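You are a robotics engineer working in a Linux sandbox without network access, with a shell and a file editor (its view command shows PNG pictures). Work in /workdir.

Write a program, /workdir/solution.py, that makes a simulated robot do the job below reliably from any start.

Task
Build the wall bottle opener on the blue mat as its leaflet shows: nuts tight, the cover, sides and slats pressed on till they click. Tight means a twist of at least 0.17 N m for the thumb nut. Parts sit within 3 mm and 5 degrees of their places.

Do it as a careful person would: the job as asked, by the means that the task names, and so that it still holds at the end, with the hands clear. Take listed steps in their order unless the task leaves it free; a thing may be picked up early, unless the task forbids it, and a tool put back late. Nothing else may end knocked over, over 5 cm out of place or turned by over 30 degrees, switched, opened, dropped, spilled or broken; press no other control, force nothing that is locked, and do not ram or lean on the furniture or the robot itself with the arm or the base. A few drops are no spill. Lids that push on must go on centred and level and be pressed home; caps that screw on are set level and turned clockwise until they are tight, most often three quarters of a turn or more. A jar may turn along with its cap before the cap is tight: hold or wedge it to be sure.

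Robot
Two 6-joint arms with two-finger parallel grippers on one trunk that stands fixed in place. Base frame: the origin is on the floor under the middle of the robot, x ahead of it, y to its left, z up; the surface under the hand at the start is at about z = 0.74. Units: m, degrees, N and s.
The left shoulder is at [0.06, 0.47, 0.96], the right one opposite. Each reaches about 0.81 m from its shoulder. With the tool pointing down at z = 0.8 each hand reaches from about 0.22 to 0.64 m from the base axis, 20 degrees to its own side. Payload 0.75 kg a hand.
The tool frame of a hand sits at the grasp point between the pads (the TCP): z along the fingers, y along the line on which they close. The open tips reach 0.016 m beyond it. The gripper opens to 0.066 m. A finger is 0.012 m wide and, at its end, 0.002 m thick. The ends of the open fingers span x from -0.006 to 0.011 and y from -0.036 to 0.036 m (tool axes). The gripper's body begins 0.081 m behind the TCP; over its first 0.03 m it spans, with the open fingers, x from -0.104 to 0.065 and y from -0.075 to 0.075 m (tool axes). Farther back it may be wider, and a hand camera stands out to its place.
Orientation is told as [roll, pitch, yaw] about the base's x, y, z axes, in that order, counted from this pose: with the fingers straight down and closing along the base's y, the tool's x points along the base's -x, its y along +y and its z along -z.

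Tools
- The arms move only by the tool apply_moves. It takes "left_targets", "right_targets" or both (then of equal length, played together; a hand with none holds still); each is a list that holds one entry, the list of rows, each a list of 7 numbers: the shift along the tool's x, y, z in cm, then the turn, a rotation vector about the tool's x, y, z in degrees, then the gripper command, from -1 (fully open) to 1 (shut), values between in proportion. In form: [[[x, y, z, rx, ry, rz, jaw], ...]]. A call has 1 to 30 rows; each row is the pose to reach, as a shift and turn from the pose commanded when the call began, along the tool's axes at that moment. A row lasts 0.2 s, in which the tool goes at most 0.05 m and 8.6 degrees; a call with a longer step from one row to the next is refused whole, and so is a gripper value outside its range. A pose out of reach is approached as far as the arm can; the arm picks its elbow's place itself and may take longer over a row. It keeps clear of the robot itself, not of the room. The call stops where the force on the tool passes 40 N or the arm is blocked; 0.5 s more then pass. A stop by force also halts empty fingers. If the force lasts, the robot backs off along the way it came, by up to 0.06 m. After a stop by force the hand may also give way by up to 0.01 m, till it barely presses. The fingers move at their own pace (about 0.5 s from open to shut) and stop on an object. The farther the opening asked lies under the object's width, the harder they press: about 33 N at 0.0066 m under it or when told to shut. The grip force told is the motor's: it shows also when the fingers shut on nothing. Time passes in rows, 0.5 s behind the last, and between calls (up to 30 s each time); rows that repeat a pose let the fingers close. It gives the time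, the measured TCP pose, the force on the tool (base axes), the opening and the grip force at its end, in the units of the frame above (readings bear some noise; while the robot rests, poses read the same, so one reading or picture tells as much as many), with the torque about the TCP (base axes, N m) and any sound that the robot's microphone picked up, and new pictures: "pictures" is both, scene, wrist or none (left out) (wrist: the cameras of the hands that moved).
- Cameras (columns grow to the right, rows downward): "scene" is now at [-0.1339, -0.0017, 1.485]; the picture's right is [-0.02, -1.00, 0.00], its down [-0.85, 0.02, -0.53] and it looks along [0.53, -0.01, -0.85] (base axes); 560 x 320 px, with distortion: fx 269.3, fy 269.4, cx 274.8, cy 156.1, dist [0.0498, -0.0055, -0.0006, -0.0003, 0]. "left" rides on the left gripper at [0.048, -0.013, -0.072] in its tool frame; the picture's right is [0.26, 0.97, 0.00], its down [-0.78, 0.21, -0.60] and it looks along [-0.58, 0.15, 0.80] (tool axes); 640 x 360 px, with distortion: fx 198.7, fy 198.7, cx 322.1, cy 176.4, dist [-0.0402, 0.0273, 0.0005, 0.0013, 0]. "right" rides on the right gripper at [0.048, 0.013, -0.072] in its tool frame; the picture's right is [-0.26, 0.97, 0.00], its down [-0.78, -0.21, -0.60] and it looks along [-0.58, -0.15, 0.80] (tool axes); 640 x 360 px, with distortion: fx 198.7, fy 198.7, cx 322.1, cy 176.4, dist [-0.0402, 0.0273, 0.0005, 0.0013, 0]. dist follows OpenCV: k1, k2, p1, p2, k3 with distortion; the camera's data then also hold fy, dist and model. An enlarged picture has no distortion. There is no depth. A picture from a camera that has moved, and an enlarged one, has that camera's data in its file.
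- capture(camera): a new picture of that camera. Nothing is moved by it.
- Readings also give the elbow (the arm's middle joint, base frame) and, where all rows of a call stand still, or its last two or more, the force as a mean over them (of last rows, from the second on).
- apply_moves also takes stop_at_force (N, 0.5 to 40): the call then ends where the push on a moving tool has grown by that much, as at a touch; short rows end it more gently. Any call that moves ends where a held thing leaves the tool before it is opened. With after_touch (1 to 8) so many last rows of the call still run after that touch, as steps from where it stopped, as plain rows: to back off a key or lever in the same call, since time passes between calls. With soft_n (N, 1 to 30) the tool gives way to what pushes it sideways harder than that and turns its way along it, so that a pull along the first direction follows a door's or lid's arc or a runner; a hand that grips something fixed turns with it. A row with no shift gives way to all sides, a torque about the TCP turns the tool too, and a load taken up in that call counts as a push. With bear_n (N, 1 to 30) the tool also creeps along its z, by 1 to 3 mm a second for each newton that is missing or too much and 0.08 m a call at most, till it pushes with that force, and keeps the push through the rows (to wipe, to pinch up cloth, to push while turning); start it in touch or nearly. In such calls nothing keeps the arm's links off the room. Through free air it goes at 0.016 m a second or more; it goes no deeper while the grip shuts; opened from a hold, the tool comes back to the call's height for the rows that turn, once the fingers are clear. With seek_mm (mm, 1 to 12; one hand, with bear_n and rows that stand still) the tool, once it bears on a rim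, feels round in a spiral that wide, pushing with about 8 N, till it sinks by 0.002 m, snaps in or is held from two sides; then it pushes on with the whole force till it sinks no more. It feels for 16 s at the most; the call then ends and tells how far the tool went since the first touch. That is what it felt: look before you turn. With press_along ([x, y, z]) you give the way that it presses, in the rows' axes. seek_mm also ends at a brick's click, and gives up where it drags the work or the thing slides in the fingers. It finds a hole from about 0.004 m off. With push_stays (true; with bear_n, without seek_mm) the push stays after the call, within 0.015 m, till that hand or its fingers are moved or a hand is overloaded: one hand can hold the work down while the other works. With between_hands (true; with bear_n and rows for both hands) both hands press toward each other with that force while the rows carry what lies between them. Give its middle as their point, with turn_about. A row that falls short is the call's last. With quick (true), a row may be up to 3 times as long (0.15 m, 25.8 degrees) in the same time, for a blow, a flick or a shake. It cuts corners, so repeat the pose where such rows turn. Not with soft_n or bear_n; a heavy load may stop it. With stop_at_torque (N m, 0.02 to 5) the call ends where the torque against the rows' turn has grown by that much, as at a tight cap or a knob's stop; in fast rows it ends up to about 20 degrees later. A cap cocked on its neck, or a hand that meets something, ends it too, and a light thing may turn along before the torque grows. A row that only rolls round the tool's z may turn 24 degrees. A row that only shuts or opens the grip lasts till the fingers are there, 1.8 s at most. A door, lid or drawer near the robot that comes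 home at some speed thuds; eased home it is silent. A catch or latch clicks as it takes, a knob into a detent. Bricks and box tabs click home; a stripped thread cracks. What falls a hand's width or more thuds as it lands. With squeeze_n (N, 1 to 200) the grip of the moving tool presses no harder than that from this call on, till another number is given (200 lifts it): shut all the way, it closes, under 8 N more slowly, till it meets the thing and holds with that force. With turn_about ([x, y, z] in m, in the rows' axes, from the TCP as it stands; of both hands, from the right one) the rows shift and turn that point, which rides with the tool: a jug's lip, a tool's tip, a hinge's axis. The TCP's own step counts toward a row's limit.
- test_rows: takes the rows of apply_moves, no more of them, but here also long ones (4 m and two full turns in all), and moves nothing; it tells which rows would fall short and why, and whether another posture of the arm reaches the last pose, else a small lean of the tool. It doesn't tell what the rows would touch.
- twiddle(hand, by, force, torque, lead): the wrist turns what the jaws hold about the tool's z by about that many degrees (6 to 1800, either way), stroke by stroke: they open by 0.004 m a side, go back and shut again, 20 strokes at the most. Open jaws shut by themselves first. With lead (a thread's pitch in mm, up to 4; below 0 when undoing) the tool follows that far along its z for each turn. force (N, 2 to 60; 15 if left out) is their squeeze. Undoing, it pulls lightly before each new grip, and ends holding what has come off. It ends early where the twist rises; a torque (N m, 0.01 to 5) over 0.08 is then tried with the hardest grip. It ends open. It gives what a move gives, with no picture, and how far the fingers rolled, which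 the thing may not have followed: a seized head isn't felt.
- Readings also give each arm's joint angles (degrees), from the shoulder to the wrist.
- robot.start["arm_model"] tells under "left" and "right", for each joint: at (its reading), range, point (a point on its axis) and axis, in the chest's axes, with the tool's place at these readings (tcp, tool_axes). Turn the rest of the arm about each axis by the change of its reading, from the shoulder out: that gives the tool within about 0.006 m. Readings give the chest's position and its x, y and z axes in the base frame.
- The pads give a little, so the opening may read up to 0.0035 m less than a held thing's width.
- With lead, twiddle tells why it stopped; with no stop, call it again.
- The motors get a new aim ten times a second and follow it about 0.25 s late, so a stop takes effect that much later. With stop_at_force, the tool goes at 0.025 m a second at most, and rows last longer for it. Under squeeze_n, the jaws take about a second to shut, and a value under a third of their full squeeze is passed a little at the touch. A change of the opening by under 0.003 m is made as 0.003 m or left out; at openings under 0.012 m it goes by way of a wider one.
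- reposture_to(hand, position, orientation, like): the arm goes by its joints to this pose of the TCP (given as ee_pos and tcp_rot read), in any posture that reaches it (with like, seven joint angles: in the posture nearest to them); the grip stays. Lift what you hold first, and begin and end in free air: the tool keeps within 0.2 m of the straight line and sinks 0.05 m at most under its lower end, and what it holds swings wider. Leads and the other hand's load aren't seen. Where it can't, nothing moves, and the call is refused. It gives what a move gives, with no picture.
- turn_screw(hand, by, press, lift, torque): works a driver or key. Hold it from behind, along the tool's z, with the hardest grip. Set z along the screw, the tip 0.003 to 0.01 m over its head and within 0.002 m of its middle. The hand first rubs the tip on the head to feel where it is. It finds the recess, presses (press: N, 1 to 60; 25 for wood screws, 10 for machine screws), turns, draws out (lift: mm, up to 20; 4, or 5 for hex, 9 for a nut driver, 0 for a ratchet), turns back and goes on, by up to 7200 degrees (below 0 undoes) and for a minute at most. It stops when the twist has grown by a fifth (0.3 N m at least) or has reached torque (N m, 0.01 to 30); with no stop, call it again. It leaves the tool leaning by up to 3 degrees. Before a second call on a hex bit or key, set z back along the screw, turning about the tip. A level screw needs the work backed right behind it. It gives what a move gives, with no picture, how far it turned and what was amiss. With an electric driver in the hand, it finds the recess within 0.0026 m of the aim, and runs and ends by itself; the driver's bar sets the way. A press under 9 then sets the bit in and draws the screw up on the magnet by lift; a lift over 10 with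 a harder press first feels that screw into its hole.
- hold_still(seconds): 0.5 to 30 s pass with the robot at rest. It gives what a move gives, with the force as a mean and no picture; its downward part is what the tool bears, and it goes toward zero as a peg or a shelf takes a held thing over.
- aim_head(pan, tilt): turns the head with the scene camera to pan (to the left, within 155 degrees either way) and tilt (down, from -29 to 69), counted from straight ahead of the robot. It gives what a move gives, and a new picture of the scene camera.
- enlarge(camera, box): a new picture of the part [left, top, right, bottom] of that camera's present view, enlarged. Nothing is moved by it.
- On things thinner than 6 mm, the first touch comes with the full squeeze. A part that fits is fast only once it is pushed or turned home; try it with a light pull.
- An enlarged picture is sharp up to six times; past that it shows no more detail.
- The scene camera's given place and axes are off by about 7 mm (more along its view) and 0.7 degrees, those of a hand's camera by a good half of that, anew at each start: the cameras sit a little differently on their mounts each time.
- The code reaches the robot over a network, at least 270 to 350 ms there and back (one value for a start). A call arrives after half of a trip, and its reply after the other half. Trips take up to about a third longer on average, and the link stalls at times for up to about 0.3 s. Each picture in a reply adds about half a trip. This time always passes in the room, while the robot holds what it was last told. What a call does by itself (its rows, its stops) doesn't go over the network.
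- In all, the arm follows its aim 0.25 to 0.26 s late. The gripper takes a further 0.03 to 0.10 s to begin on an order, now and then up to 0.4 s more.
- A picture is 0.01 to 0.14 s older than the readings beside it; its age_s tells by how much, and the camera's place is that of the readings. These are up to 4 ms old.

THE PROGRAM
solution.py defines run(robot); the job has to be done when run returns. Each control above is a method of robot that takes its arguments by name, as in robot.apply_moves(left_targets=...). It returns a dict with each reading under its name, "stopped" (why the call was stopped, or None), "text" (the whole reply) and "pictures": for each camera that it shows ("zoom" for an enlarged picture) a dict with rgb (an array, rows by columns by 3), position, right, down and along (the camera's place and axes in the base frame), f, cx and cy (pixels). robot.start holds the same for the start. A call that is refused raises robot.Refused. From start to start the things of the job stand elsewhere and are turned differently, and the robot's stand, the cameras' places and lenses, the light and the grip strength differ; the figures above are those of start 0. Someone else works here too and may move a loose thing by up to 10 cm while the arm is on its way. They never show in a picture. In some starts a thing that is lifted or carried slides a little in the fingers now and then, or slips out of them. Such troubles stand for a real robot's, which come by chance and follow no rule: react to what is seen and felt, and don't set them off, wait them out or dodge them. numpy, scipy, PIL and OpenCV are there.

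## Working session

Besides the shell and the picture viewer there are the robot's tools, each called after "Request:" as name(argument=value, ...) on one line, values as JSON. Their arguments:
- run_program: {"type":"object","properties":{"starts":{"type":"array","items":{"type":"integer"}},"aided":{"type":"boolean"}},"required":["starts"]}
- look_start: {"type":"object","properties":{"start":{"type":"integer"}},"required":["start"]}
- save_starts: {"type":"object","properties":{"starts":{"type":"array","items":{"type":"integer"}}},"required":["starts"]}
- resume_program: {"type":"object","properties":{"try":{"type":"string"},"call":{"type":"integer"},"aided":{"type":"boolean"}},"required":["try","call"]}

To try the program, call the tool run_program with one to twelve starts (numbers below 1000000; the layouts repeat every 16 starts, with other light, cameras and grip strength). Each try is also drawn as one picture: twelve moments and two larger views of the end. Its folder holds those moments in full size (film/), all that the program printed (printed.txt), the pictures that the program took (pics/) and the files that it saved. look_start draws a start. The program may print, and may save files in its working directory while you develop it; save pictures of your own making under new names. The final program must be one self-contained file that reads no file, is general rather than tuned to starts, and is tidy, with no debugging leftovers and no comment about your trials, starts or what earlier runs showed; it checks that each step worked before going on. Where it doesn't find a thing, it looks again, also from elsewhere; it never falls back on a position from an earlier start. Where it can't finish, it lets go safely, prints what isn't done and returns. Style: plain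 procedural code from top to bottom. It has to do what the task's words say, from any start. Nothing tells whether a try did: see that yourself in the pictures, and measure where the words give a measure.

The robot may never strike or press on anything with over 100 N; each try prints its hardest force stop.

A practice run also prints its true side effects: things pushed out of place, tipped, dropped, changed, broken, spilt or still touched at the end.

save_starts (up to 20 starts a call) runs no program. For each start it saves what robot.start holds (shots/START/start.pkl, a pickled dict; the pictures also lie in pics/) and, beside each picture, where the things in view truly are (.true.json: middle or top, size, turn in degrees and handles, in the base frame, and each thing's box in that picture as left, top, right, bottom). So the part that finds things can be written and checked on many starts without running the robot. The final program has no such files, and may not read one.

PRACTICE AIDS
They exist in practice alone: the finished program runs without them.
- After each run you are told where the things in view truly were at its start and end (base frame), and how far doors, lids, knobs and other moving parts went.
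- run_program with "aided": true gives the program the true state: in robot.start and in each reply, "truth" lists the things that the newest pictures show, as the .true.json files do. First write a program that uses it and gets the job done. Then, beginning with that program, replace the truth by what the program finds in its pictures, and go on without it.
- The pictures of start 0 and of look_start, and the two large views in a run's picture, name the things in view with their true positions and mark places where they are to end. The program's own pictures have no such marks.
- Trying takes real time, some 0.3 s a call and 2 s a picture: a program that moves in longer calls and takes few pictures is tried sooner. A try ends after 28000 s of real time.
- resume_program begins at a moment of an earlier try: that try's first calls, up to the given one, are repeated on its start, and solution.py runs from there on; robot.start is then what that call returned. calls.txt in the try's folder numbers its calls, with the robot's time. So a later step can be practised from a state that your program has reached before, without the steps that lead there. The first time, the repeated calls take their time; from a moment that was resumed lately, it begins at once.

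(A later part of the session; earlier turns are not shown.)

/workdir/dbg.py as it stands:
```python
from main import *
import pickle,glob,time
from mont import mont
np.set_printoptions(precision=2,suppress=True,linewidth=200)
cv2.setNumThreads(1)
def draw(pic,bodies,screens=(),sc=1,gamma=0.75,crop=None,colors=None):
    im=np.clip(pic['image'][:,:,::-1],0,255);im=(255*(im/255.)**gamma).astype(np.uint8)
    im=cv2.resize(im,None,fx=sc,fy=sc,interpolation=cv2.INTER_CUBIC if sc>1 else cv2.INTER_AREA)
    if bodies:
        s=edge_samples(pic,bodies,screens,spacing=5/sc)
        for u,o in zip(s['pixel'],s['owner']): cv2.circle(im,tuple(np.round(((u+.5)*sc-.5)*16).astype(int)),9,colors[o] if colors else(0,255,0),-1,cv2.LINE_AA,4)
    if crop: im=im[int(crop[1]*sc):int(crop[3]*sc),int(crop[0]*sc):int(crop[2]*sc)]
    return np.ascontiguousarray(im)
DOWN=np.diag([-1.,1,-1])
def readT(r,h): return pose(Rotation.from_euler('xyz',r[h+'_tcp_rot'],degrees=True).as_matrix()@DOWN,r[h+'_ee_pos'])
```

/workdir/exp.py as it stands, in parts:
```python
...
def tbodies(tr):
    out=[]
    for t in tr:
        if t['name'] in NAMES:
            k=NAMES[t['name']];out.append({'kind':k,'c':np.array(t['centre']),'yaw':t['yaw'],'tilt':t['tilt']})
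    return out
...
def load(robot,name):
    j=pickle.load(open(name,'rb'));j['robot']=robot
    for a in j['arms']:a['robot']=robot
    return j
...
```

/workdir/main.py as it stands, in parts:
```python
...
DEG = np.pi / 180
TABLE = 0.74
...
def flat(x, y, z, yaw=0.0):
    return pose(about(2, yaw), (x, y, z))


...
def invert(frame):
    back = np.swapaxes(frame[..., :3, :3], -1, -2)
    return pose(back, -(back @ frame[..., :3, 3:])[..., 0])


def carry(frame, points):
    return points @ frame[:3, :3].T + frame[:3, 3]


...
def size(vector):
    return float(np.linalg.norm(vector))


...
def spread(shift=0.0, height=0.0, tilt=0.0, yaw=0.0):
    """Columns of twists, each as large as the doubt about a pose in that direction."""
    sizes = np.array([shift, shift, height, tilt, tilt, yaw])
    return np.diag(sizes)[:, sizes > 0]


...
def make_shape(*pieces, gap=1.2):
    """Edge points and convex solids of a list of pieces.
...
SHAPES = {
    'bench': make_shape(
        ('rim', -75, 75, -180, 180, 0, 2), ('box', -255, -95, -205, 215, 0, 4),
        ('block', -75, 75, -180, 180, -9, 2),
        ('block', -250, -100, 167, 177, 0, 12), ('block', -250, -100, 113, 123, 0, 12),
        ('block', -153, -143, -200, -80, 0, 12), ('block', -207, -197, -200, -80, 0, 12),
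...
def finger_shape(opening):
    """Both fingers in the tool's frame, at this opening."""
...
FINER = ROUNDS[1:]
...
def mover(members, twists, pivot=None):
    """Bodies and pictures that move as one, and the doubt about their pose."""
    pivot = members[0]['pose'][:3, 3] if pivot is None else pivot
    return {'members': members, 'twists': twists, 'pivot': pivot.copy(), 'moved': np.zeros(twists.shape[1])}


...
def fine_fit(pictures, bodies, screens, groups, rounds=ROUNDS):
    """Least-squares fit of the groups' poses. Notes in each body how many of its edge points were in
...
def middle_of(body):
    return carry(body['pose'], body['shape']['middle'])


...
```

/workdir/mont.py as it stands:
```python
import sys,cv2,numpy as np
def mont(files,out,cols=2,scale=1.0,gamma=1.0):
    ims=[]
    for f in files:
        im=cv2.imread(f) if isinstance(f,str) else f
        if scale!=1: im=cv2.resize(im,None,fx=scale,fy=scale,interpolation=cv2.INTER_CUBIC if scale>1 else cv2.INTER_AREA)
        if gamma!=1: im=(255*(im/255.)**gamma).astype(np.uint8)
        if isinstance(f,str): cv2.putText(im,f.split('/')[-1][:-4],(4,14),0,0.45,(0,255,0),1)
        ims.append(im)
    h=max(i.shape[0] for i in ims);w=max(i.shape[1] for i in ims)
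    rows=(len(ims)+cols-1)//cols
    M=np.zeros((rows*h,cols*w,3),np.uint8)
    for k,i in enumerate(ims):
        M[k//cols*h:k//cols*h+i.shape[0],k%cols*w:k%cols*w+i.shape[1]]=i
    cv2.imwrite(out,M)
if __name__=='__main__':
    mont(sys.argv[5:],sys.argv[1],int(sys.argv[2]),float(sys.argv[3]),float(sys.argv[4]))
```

Request:
resume_program(try="022_start0", call=102, aided=true)

```text
start 0: the program ran to its end; ended at 228 s after 77 calls; force stops 0; side effects: op bottom is still touched; picture: runs/023_start0/film.png
truly, at the start (base frame, m): back board middle [0.535, 0.04, 0.766], turned -90.0 degrees; pale plinth middle [0.32, 0.185, 0.757], turned -90.0 degrees; cast opener middle [0.394, 0.184, 0.762], turned -89.0 degrees; crate bottom middle [0.413, 0.04, 0.771], turned -90.0 degrees; magnet slug middle [0.259, 0.128, 0.75], turned -24.0 degrees; thumb nut middle [0.631, 0.213, 0.75], turned -102.0 degrees; crate side middle [0.313, 0.04, 0.777], turned -90.0 degrees; crate slat middle [0.358, -0.044, 0.757], turned -86.0 degrees; thumb nut middle [0.525, 0.255, 0.75], turned -102.0 degrees; crate side middle [0.363, 0.04, 0.777], turned -90.0 degrees; crate slat middle [0.36, -0.14, 0.757], turned -90.0 degrees; magnet cover middle [0.601, -0.193, 0.753], turned 38.0 degrees; end panel middle [0.505, 0.305, 0.874], turned 0.0 degrees; end panel middle [0.505, 0.368, 0.874], turned 0.0 degrees; long divider middle [0.335, 0.408, 0.786], turned -90.0 degrees; short divider middle [0.505, 0.433, 0.781], turned 0.0 degrees
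truly, at the end (base frame, m): back board middle [0.525, 0.036, 0.766], turned -94.0 degrees; pale plinth middle [0.32, 0.185, 0.757], turned -90.0 degrees; cast opener middle [0.394, 0.184, 0.762], turned -89.0 degrees; crate bottom middle [0.516, -0.109, 0.804], turned 176.0 degrees; magnet slug middle [0.259, 0.128, 0.75], turned -24.0 degrees; thumb nut middle [0.631, 0.213, 0.75], turned -102.0 degrees; crate side middle [0.313, 0.04, 0.777], turned -90.0 degrees; crate slat middle [0.358, -0.044, 0.757], turned -86.0 degrees; thumb nut middle [0.525, 0.255, 0.75], turned -102.0 degrees; crate side middle [0.363, 0.04, 0.777], turned -90.0 degrees; crate slat middle [0.36, -0.14, 0.757], turned -90.0 degrees; magnet cover middle [0.601, -0.193, 0.753], turned 38.0 degrees; long divider middle [0.335, 0.408, 0.786], turned -90.0 degrees; end panel middle [0.505, 0.368, 0.874], turned 0.0 degrees; leaflet middle [0.779, 0.09, 0.873], turned -96.0 degrees; end panel middle [0.505, 0.305, 0.874], turned 0.0 degrees
 seen #35 [ 2.2 -0.1 -0.9 -0.2 -0.2  0.5] F None  
-- 1 1 6 4 3
   above #40 [-2.2  1.7 18.1  4.3  6.2 -0.1] F None  
   rim #41 [-3.9  2.3 12.   4.2  6.1  0.2] F [1.7, -0.2, 3.6]  
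   bear #42 [-8.1  0.2  5.9  3.4  6.6  0. ] F [-4.3, -4.1, 2.9]  
   y1.5 #43 [-9.5  0.2  4.6  3.2  6.8  0. ] F [0.6, 3.1, -3.3]  
   y0.5 #44 [-9.   0.   5.   3.2  6.8  0.1] F [3.7, 5.0, -4.9]  
   y-0.5 #45 [-8.4  0.1  5.3  3.3  6.7  0.1] F [8.3, 12.2, -5.1]  
   y-1.5 #46 [-8.6 -0.   5.7  3.4  6.6  0.2] F [10.3, 12.6, -5.8]  
   y-2.5 #47 [-8.9 -0.3  5.9  3.4  6.6  0.2] F [9.9, 12.2, -5.3]  
   y-3.5 #48 [-9.  -0.3  6.1  3.6  6.6  0.3] F [10.0, 12.0, -5.4]  
   y-4.5 #49 [-9.3 -0.4  6.5  3.7  6.5  0.4] F [9.8, 12.1, -5.3]  
   y-5.5 #50 [-10.   -0.4   7.1   3.8   6.5   0.5] F [9.8, 12.6, -5.7]  
L5 swept #52 m0.81/727 cam [ 0.1 -0.3 -0.2  0.1 -0.  -0. ] b0.82/268 true [149.4  -7.8  44. ] err [-0.1  0.7 -0.6] yaw -0.2 tilt 7.5/7.0
   seen #52 [-9.8 -0.3  7.1  4.1  6.3  0.6] F None  
   grip change [-0.1  0.2 -0.2 -0.3 -0.1 -0.1]
   end #53 [-3.3  0.3  3.7  3.2  6.6  0.1] F [-12.0, -11.0, 3.8]  
   half #54 [ 0.9 -0.2  1.4  1.6  3.   0.3] F [3.6, 1.1, 3.9]  
   level #55 [ 1.5 -0.2 -0.5 -0.3  0.2  0. ] F [-2.0, -2.5, 7.6]  
L6 level #57 m0.86/639 cam [-0.1  0.3 -0.1 -0.   0.  -0. ] b0.82/193 true [147.1  -0.9  36. ] err [-0.3  2.8 -0.4] yaw 0.2 tilt 0.8/1.0
   seen #57 [ 2.   0.1 -0.9 -0.7 -0.3  0.2] F None  
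-- -1 -1 6 4 3
   above #62 [ 2.9 -1.8 16.6 -3.9 -4.8 -0.1] F None  
   rim #63 [ 4.1 -1.8 12.5 -3.9 -5.9 -0.1] F [2.2, 1.9, 3.0]  
   bear #64 [ 3.6 -2.9 11.1 -4.  -6.  -0. ] F [0.5, -1.1, 6.6]  
   y1.5 #65 [ 3.3 -3.2 11.  -4.2 -5.8 -0.3] F [-7.4, -9.5, 4.8]  
   y0.5 #66 [ 3.6 -2.8 10.9 -4.2 -5.9 -0.4] F [-9.5, -10.7, 6.4]  
   y-0.5 #67 [ 4.4 -2.  10.7 -4.3 -5.8 -0.5] F [-7.5, -8.1, 4.1]  
   y-1.5 #68 [ 1.9 -0.9  6.7 -4.4 -5.5 -0.3] F [-7.6, -10.1, 4.1]  
L7 swept #70 m0.83/768 cam [-0.5 -0.  -0.1 -0.   0.  -0. ] b0.84/213 true [145.2  -3.9  44. ] err [ 0.5  3.8 -0.7] yaw 1.2 tilt 8.1/8.0
   seen #70 [ 2.7 -0.6  7.  -4.8 -6.5 -0.1] F None  
   grip change [-1.5 -0.2  0.6  0.1 -1.1 -0.5]
   end #71 [-1.4 -0.8  5.5 -3.8 -5.9 -0.2] F [11.1, 8.9, -4.9]  
   half #72 [-2.3 -0.9  1.2 -2.2 -3.  -0.2] F [1.3, 2.3, -5.5]  
   level #73 [-2.1 -0.6 -1.  -0.2 -0.2 -0.1] F [-1.7, -1.2, -0.5]  
L8 level #75 m0.84/661 cam [ 0.7  0.   0.1 -0.   0.   0. ] b0.80/199 true [147.3  -1.3  36. ] err [-0.2  3.5 -0.4] yaw 0.6 tilt 0.2/0.0
   seen #75 [ 2.2  0.  -0.9 -0.1 -0.1  0.6] F None
```

```bash
cd /workdir; head -44 runs/023_start0/printed.txt | cut -c1-150
```

```text
[[-906.   11. -424.    4.]
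 [  12. 1000.    2.   -0.]
 [ 424.   -3. -906.   46.]
 [   0.    0.    0. 1000.]] [[    0. -1000.     0.   147.]
 [ 1000.     0.    -0.     0.]
 [   -0.    -0.  1000.    12.]
 [    0.     0.     0.  1000.]]
-- 1 1 5 0 4
   above #3 [-4.3  0.2 18.1 -0.   5.7 -0.5] F None  
   rim #4 [-3.5  2.4 11.1  0.   4.8  0.1] F [1.4, 0.4, 3.3]  
   bear #5 [-6.9 -0.1  4.7 -0.6  5.8 -0.2] F [-8.4, -7.8, 4.0]  
   y1.5 #6 [-6.6  0.3  4.6 -0.5  5.7 -0.2] F [8.4, 7.6, -3.0]  
   y0.5 #7 [-6.6  0.3  4.6 -0.3  5.5 -0. ] F [12.6, 12.5, -3.2]  
   y-0.5 #8 [-6.8 -0.   4.6 -0.3  5.5 -0. ] F [12.6, 12.2, -2.5]  
   y-1.5 #9 [-7.  -0.2  4.6 -0.2  5.4  0.1] F [13.1, 13.8, -4.5]  
   y-2.5 #10 [-7.4 -0.3  4.6 -0.1  5.4  0.1] F [12.9, 13.5, -4.3]  
   y-3.5 #11 [-7.7 -0.5  4.7 -0.1  5.3  0.1] F [12.6, 14.0, -3.4]  
   y-4.5 #12 [-8.4 -0.6  4.8  0.   5.3  0.3] F [12.6, 14.3, -5.2]  
   y-5.5 #13 [-8.8 -0.6  4.8  0.1  5.3  0.3] F [12.4, 13.6, -4.4]  
L1 swept #15 m0.79/689 cam [ 0.  -0.4 -0.1  0.1  0.   0. ] b0.77/254 true [148.  -8.  42.] err [-0.5  1.4 -0.9] yaw 0.6 tilt 5.3/5.0
   seen #15 [-8.9 -0.2  4.7  0.5  5.3  0.6] F None  
   grip change [-0.   0.3 -0.1 -0.3 -0.  -0.1]
   end #16 [-4.3  0.   3.9 -0.7  5.7  0.3] F [-15.2, -13.6, 6.3]  
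   half #17 [ 0.2 -0.5  3.9 -0.   2.8  0.2] F [8.3, 6.4, 0.9]  
   level #18 [ 2.7 -0.7  3.9  0.   0.1 -0.1] F [9.9, 7.8, 2.8]  
L2 level #20 m0.84/663 cam [-0.   0.4 -0.1 -0.   0.  -0. ] b0.83/221 true [147.   0.  40.] err [-0.2  2.8 -0.8] yaw 1.0 tilt 6.3/6.0
   seen #20 [ 0.1  0.2  2.8 -0.3  6.3 -0. ] F None  
-- -1 -1 5 0 4
   above #25 [ 7.1 -1.4 17.8  0.5 -3.8  0.1] F None  
   rim #26 [ 4.3 -2.6 10.9  0.2 -4.9 -0.1] F [1.5, 1.5, 3.1]  
   bear #27 [ 3.9 -2.7 10.4  0.1 -5.1 -0.1] F [0.1, -0.2, 8.0]  
   y1.5 #28 [ 3.4 -0.5  7.  -0.2 -4.9  0.2] F [-1.0, -1.7, 3.3]  
L3 swept #30 m0.82/745 cam [ 0.2  0.3  0.3 -0.   0.  -0. ] b0.83/219 true [147.   -0.4  44. ] err [ 0.   1.5 -0.8] yaw 0.4 tilt 5.4/6.0
   seen #30 [ 3.4 -0.1  6.8 -0.6 -5.4  0.3] F None  
   grip change [-1.1 -0.3  0.4  0.2 -0.7 -0.3]
   end #31 [ 0.6 -1.   5.   0.2 -5.1 -0.2] F [10.5, 10.4, -4.1]  
   half #32 [-1.4 -1.3  1.4 -0.1 -2.5 -0.4] F [-7.2, -5.9, 3.5]  
   level #33 [-1.6 -1.2 -0.9 -0.2  0.2 -0.2] F [-8.3, -9.2, 6.3]  
L4 level #35 m0.86/640 cam [ 0.5 -0.   0.1 -0.  -0.   0. ] b0.81/196 true [147.1   0.1  36. ] err [ 0.1  2.  -0.4] yaw -0.5 tilt 0.3/0.0
   seen #35 [ 2.2 -0.1 -0.9 -0.2 -0.2  0.5] F None  
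-- 1 1 6 4 3
   above #40 [-2.2  1.7 18.1  4.3  6.2 -0.1] F None  
   rim #41 [-3.9  2.3 12.   4.2  6.1  0.2] F [1.7, -0.2, 3.6]  
   bear #42 [-8.1  0.2  5.9  3.4  6.6  0. ] F [-4.3, -4.1, 2.9]  
```

```bash
cd /workdir; cat > ld.py <<'E'
from dbg import *
def ld(f):
    d=pickle.load(open(f,'rb'))
    for p in d['pics']:p['image']=cv2.imdecode(p['image'],1).astype(np.float32)
    for b in d['bodies']:b['shape']=SHAPES[b['kind']]
    d['fing']={'kind':'fingers','shape':finger_shape(d['fingers'][1]),'pose':d['fingers'][0]}
    d['board']=[b for b in d['bodies'] if b['kind']=='board'][0];d['t']=d['bodies'][d['target'][0]] if d['target'] else None
    return d
E
python3 - <<'E'
from ld import *
d=ld('runs/023_start0/L004.pkl');t=d['t'];p=d['pics'][1]
a=draw(p,d['bodies'],[d['fing']],sc=3,crop=(200,20,420,340))
t['pose']=d['board']['pose']@flat(.14715,0,.012,np.pi/2)
b=draw(p,d['bodies'],[d['fing']],sc=3,crop=(200,20,420,340))
cv2.imwrite('v/a.png',np.hstack([a,b]))
E
```

```text
(no output)
```

View /workdir/v/a.png

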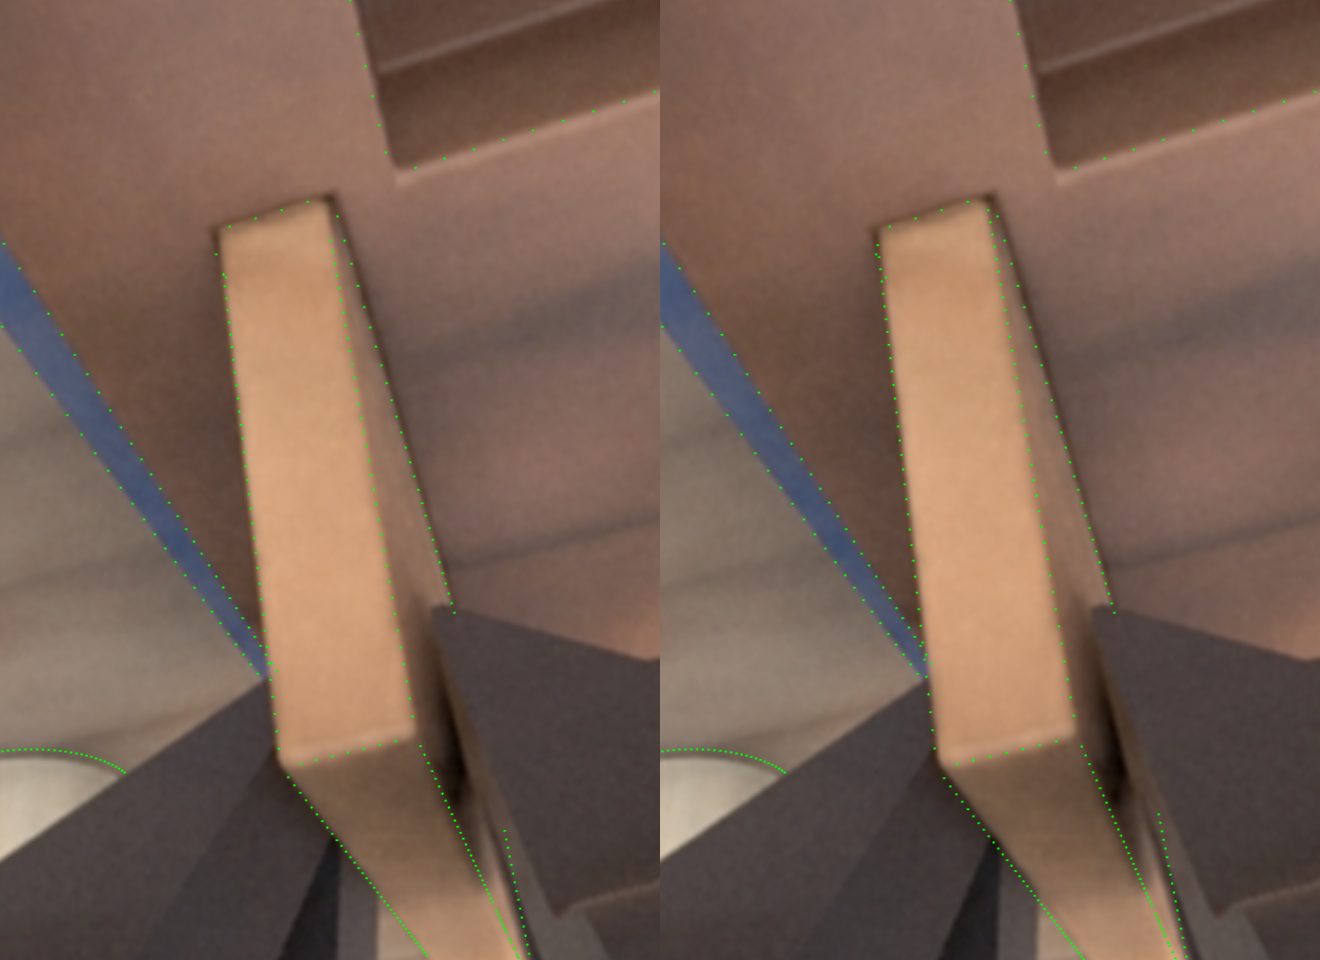

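```bash
cd /workdir; cat > t_dim.py <<'E'
from ld import *
from exp import tbodies
def err(d):
    T=tbodies(d['truth']);b=[t for t in T if t['kind']=='board'][0];body=d['t']
    Bt=flat(*b['c'][:2],TABLE+.002,b['yaw']*DEG);t=min([t for t in T if t['kind']==body['kind']],key=lambda t:size(t['c']-middle_of(body)))
    return (carry(invert(d['board']['pose']),middle_of(body))-carry(invert(Bt),t['c']))*1e3
if __name__=='__main__':
  for b in(0,.15,.25,.35):
    SHAPES['bottom']=make_shape(('box',-36+b,36-b,-4+b,4-b,b,49-b));E=[];M=[]
    for f in sorted(glob.glob('runs/023_start0/L*.pkl')):
        d=ld(f);t=d['t']
        for i in range(2):fine_fit(d['pics'],d['bodies'],[d['fing']],[mover([t],spread(.002,.002,DEG,DEG))],FINER)
        E.append(err(d));M.append(t['match'])
    print(b,np.mean(E,0),np.std(E,0),np.mean(M))
E
python3 t_dim.py
```

```text
0 [-0.   2.4 -0.7] [0.3 1.1 0.2] 0.8119730167593564
0.15 [-0.2  0.7  0.1] [0.2 0.8 0.2] 0.8199571564850874
0.25 [-0.4 -0.4  0.6] [0.2 0.8 0.3] 0.8116542427714183
0.35 [-0.5 -1.6  1.1] [0.1 1.  0.3] 0.8042537290136347
```

```bash
cd /workdir; cat runs/018_start0/solution.py; cut -c1-170 runs/018_start0/printed.txt | tail -32; cat runs/019_start0/solution.py | head -30
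```

```text
import sys; sys.path.insert(0,'/workdir')
from exp import *
def run(robot):
    robot=Wrap(robot);job=load(robot,'/workdir/runs/017_start0/job.pkl');arm=job['arms'][0];part=[p for p in job['parts'] if p['kind']=='nut' and p['state']=='set'][0]
    def G(turn,dz=0):
        P=job['board']['pose']@part['place'];P=pose(P[:3,:3],np.r_[P[:2,3],TABLE+.038])
        return P@hand_pose(np.array([0,0,.0165+dz]),turn*DEG,20*DEG)
    arc=np.linspace(100,-20,19)
    for k in range(7):
        look(job,arm,part,close=False)
        move(arm,G(100));r=set_opening(arm,0);o=[]
        for i in range(6):
            r=follow(arm,joints_for(arm,np.array([G(t) for t in arc[1+3*i:4+3*i]])),free=False);b=difference(G(arc[3+3*i]),grip_pose(arm))
            o.append('%.2f/%.1f'%(r['left_moment'][2],b[5]/DEG)+''.join(str(v) for kk,v in r.items() if 'sound' in kk or 'mic' in kk))
        print(k,'#%d'%ST['calls'],' '.join(o),'f',r['left_finger_force'],tr(robot,'left','nut','board'))
        set_opening(arm,.034)
        follow(arm,joints_for(arm,np.array([G(t) for t in arc[::-1][1:]])))
    save(job)
0 #9 0.21/0.2 0.15/-0.2 0.13/0.0 0.13/-0.2 0.07/-0.1 0.12/-0.4 f 32.7 boa [522  51 766] -84 nut [507 185 788] -121
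1 #21 0.15/-0.2 0.21/-0.3 0.10/-0.2 0.05/-0.3 0.06/-0.2 0.10/-0.5 f 32.8 boa [522  51 766] -83 nut [506 185 788] 120
2 #33 0.21/0.0 0.21/0.0 0.12/0.0 0.13/-0.1 0.08/-0.2 0.08/-0.4 f 32.7 boa [521  52 766] -83 nut [504 186 788] 0
3 #45 0.19/0.1 0.18/-0.2 0.15/-0.1 0.13/-0.1 0.10/-0.4 0.12/-0.3 f 33.0 boa [521  53 766] -83 nut [504 187 787] -120
4 #57 0.37/0.7 0.57/1.0 0.32/0.6 0.31/0.5 0.46/0.8 0.14/-0.3 f 32.8 boa [522  53 766] -83 nut [506 187 787] -154
5 #69 0.41/0.7 0.50/1.0 0.17/0.4 0.34/0.9 0.36/0.7 0.17/0.3 f 33.4 boa [523  53 766] -83 nut [507 187 787] -156
6 #81 0.47/1.1 0.50/0.9 0.27/0.7 0.41/0.9 0.33/0.5 0.16/0.2 f 33.5 boa [523  53 766] -84 nut [508 187 787] -157
import sys; sys.path.insert(0,'/workdir')
from exp import *
def run(robot):
    robot=Wrap(robot);job=load(robot,'/workdir/runs/018_start0/job.pkl');arm=job['arms'][0]
    nut=[p for p in job['parts'] if p['kind']=='nut' and p['state']=='set'][0];nut['pose']=job['board']['pose']@nut['place']
    move(arm,raised(grip_pose(arm),.04))
    job['parts'].append({'kind':'slug','shape':SHAPES['slug'],'pose':flat(.259,.128,TABLE),'state':'loose'})
    for kind in('slug','cover','bottom'):
        arm,part=xpick(job,kind);xhover(job,arm,part)
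        if kind=='slug':move(arm,aim(job,part,3),step=.003,free=False);st(job,arm,aim(job,part,0),'down')
        else:xinsert(job,arm,part,25 if kind=='cover' else 0)
        xrelease(job,arm,part)
    save(job)
```

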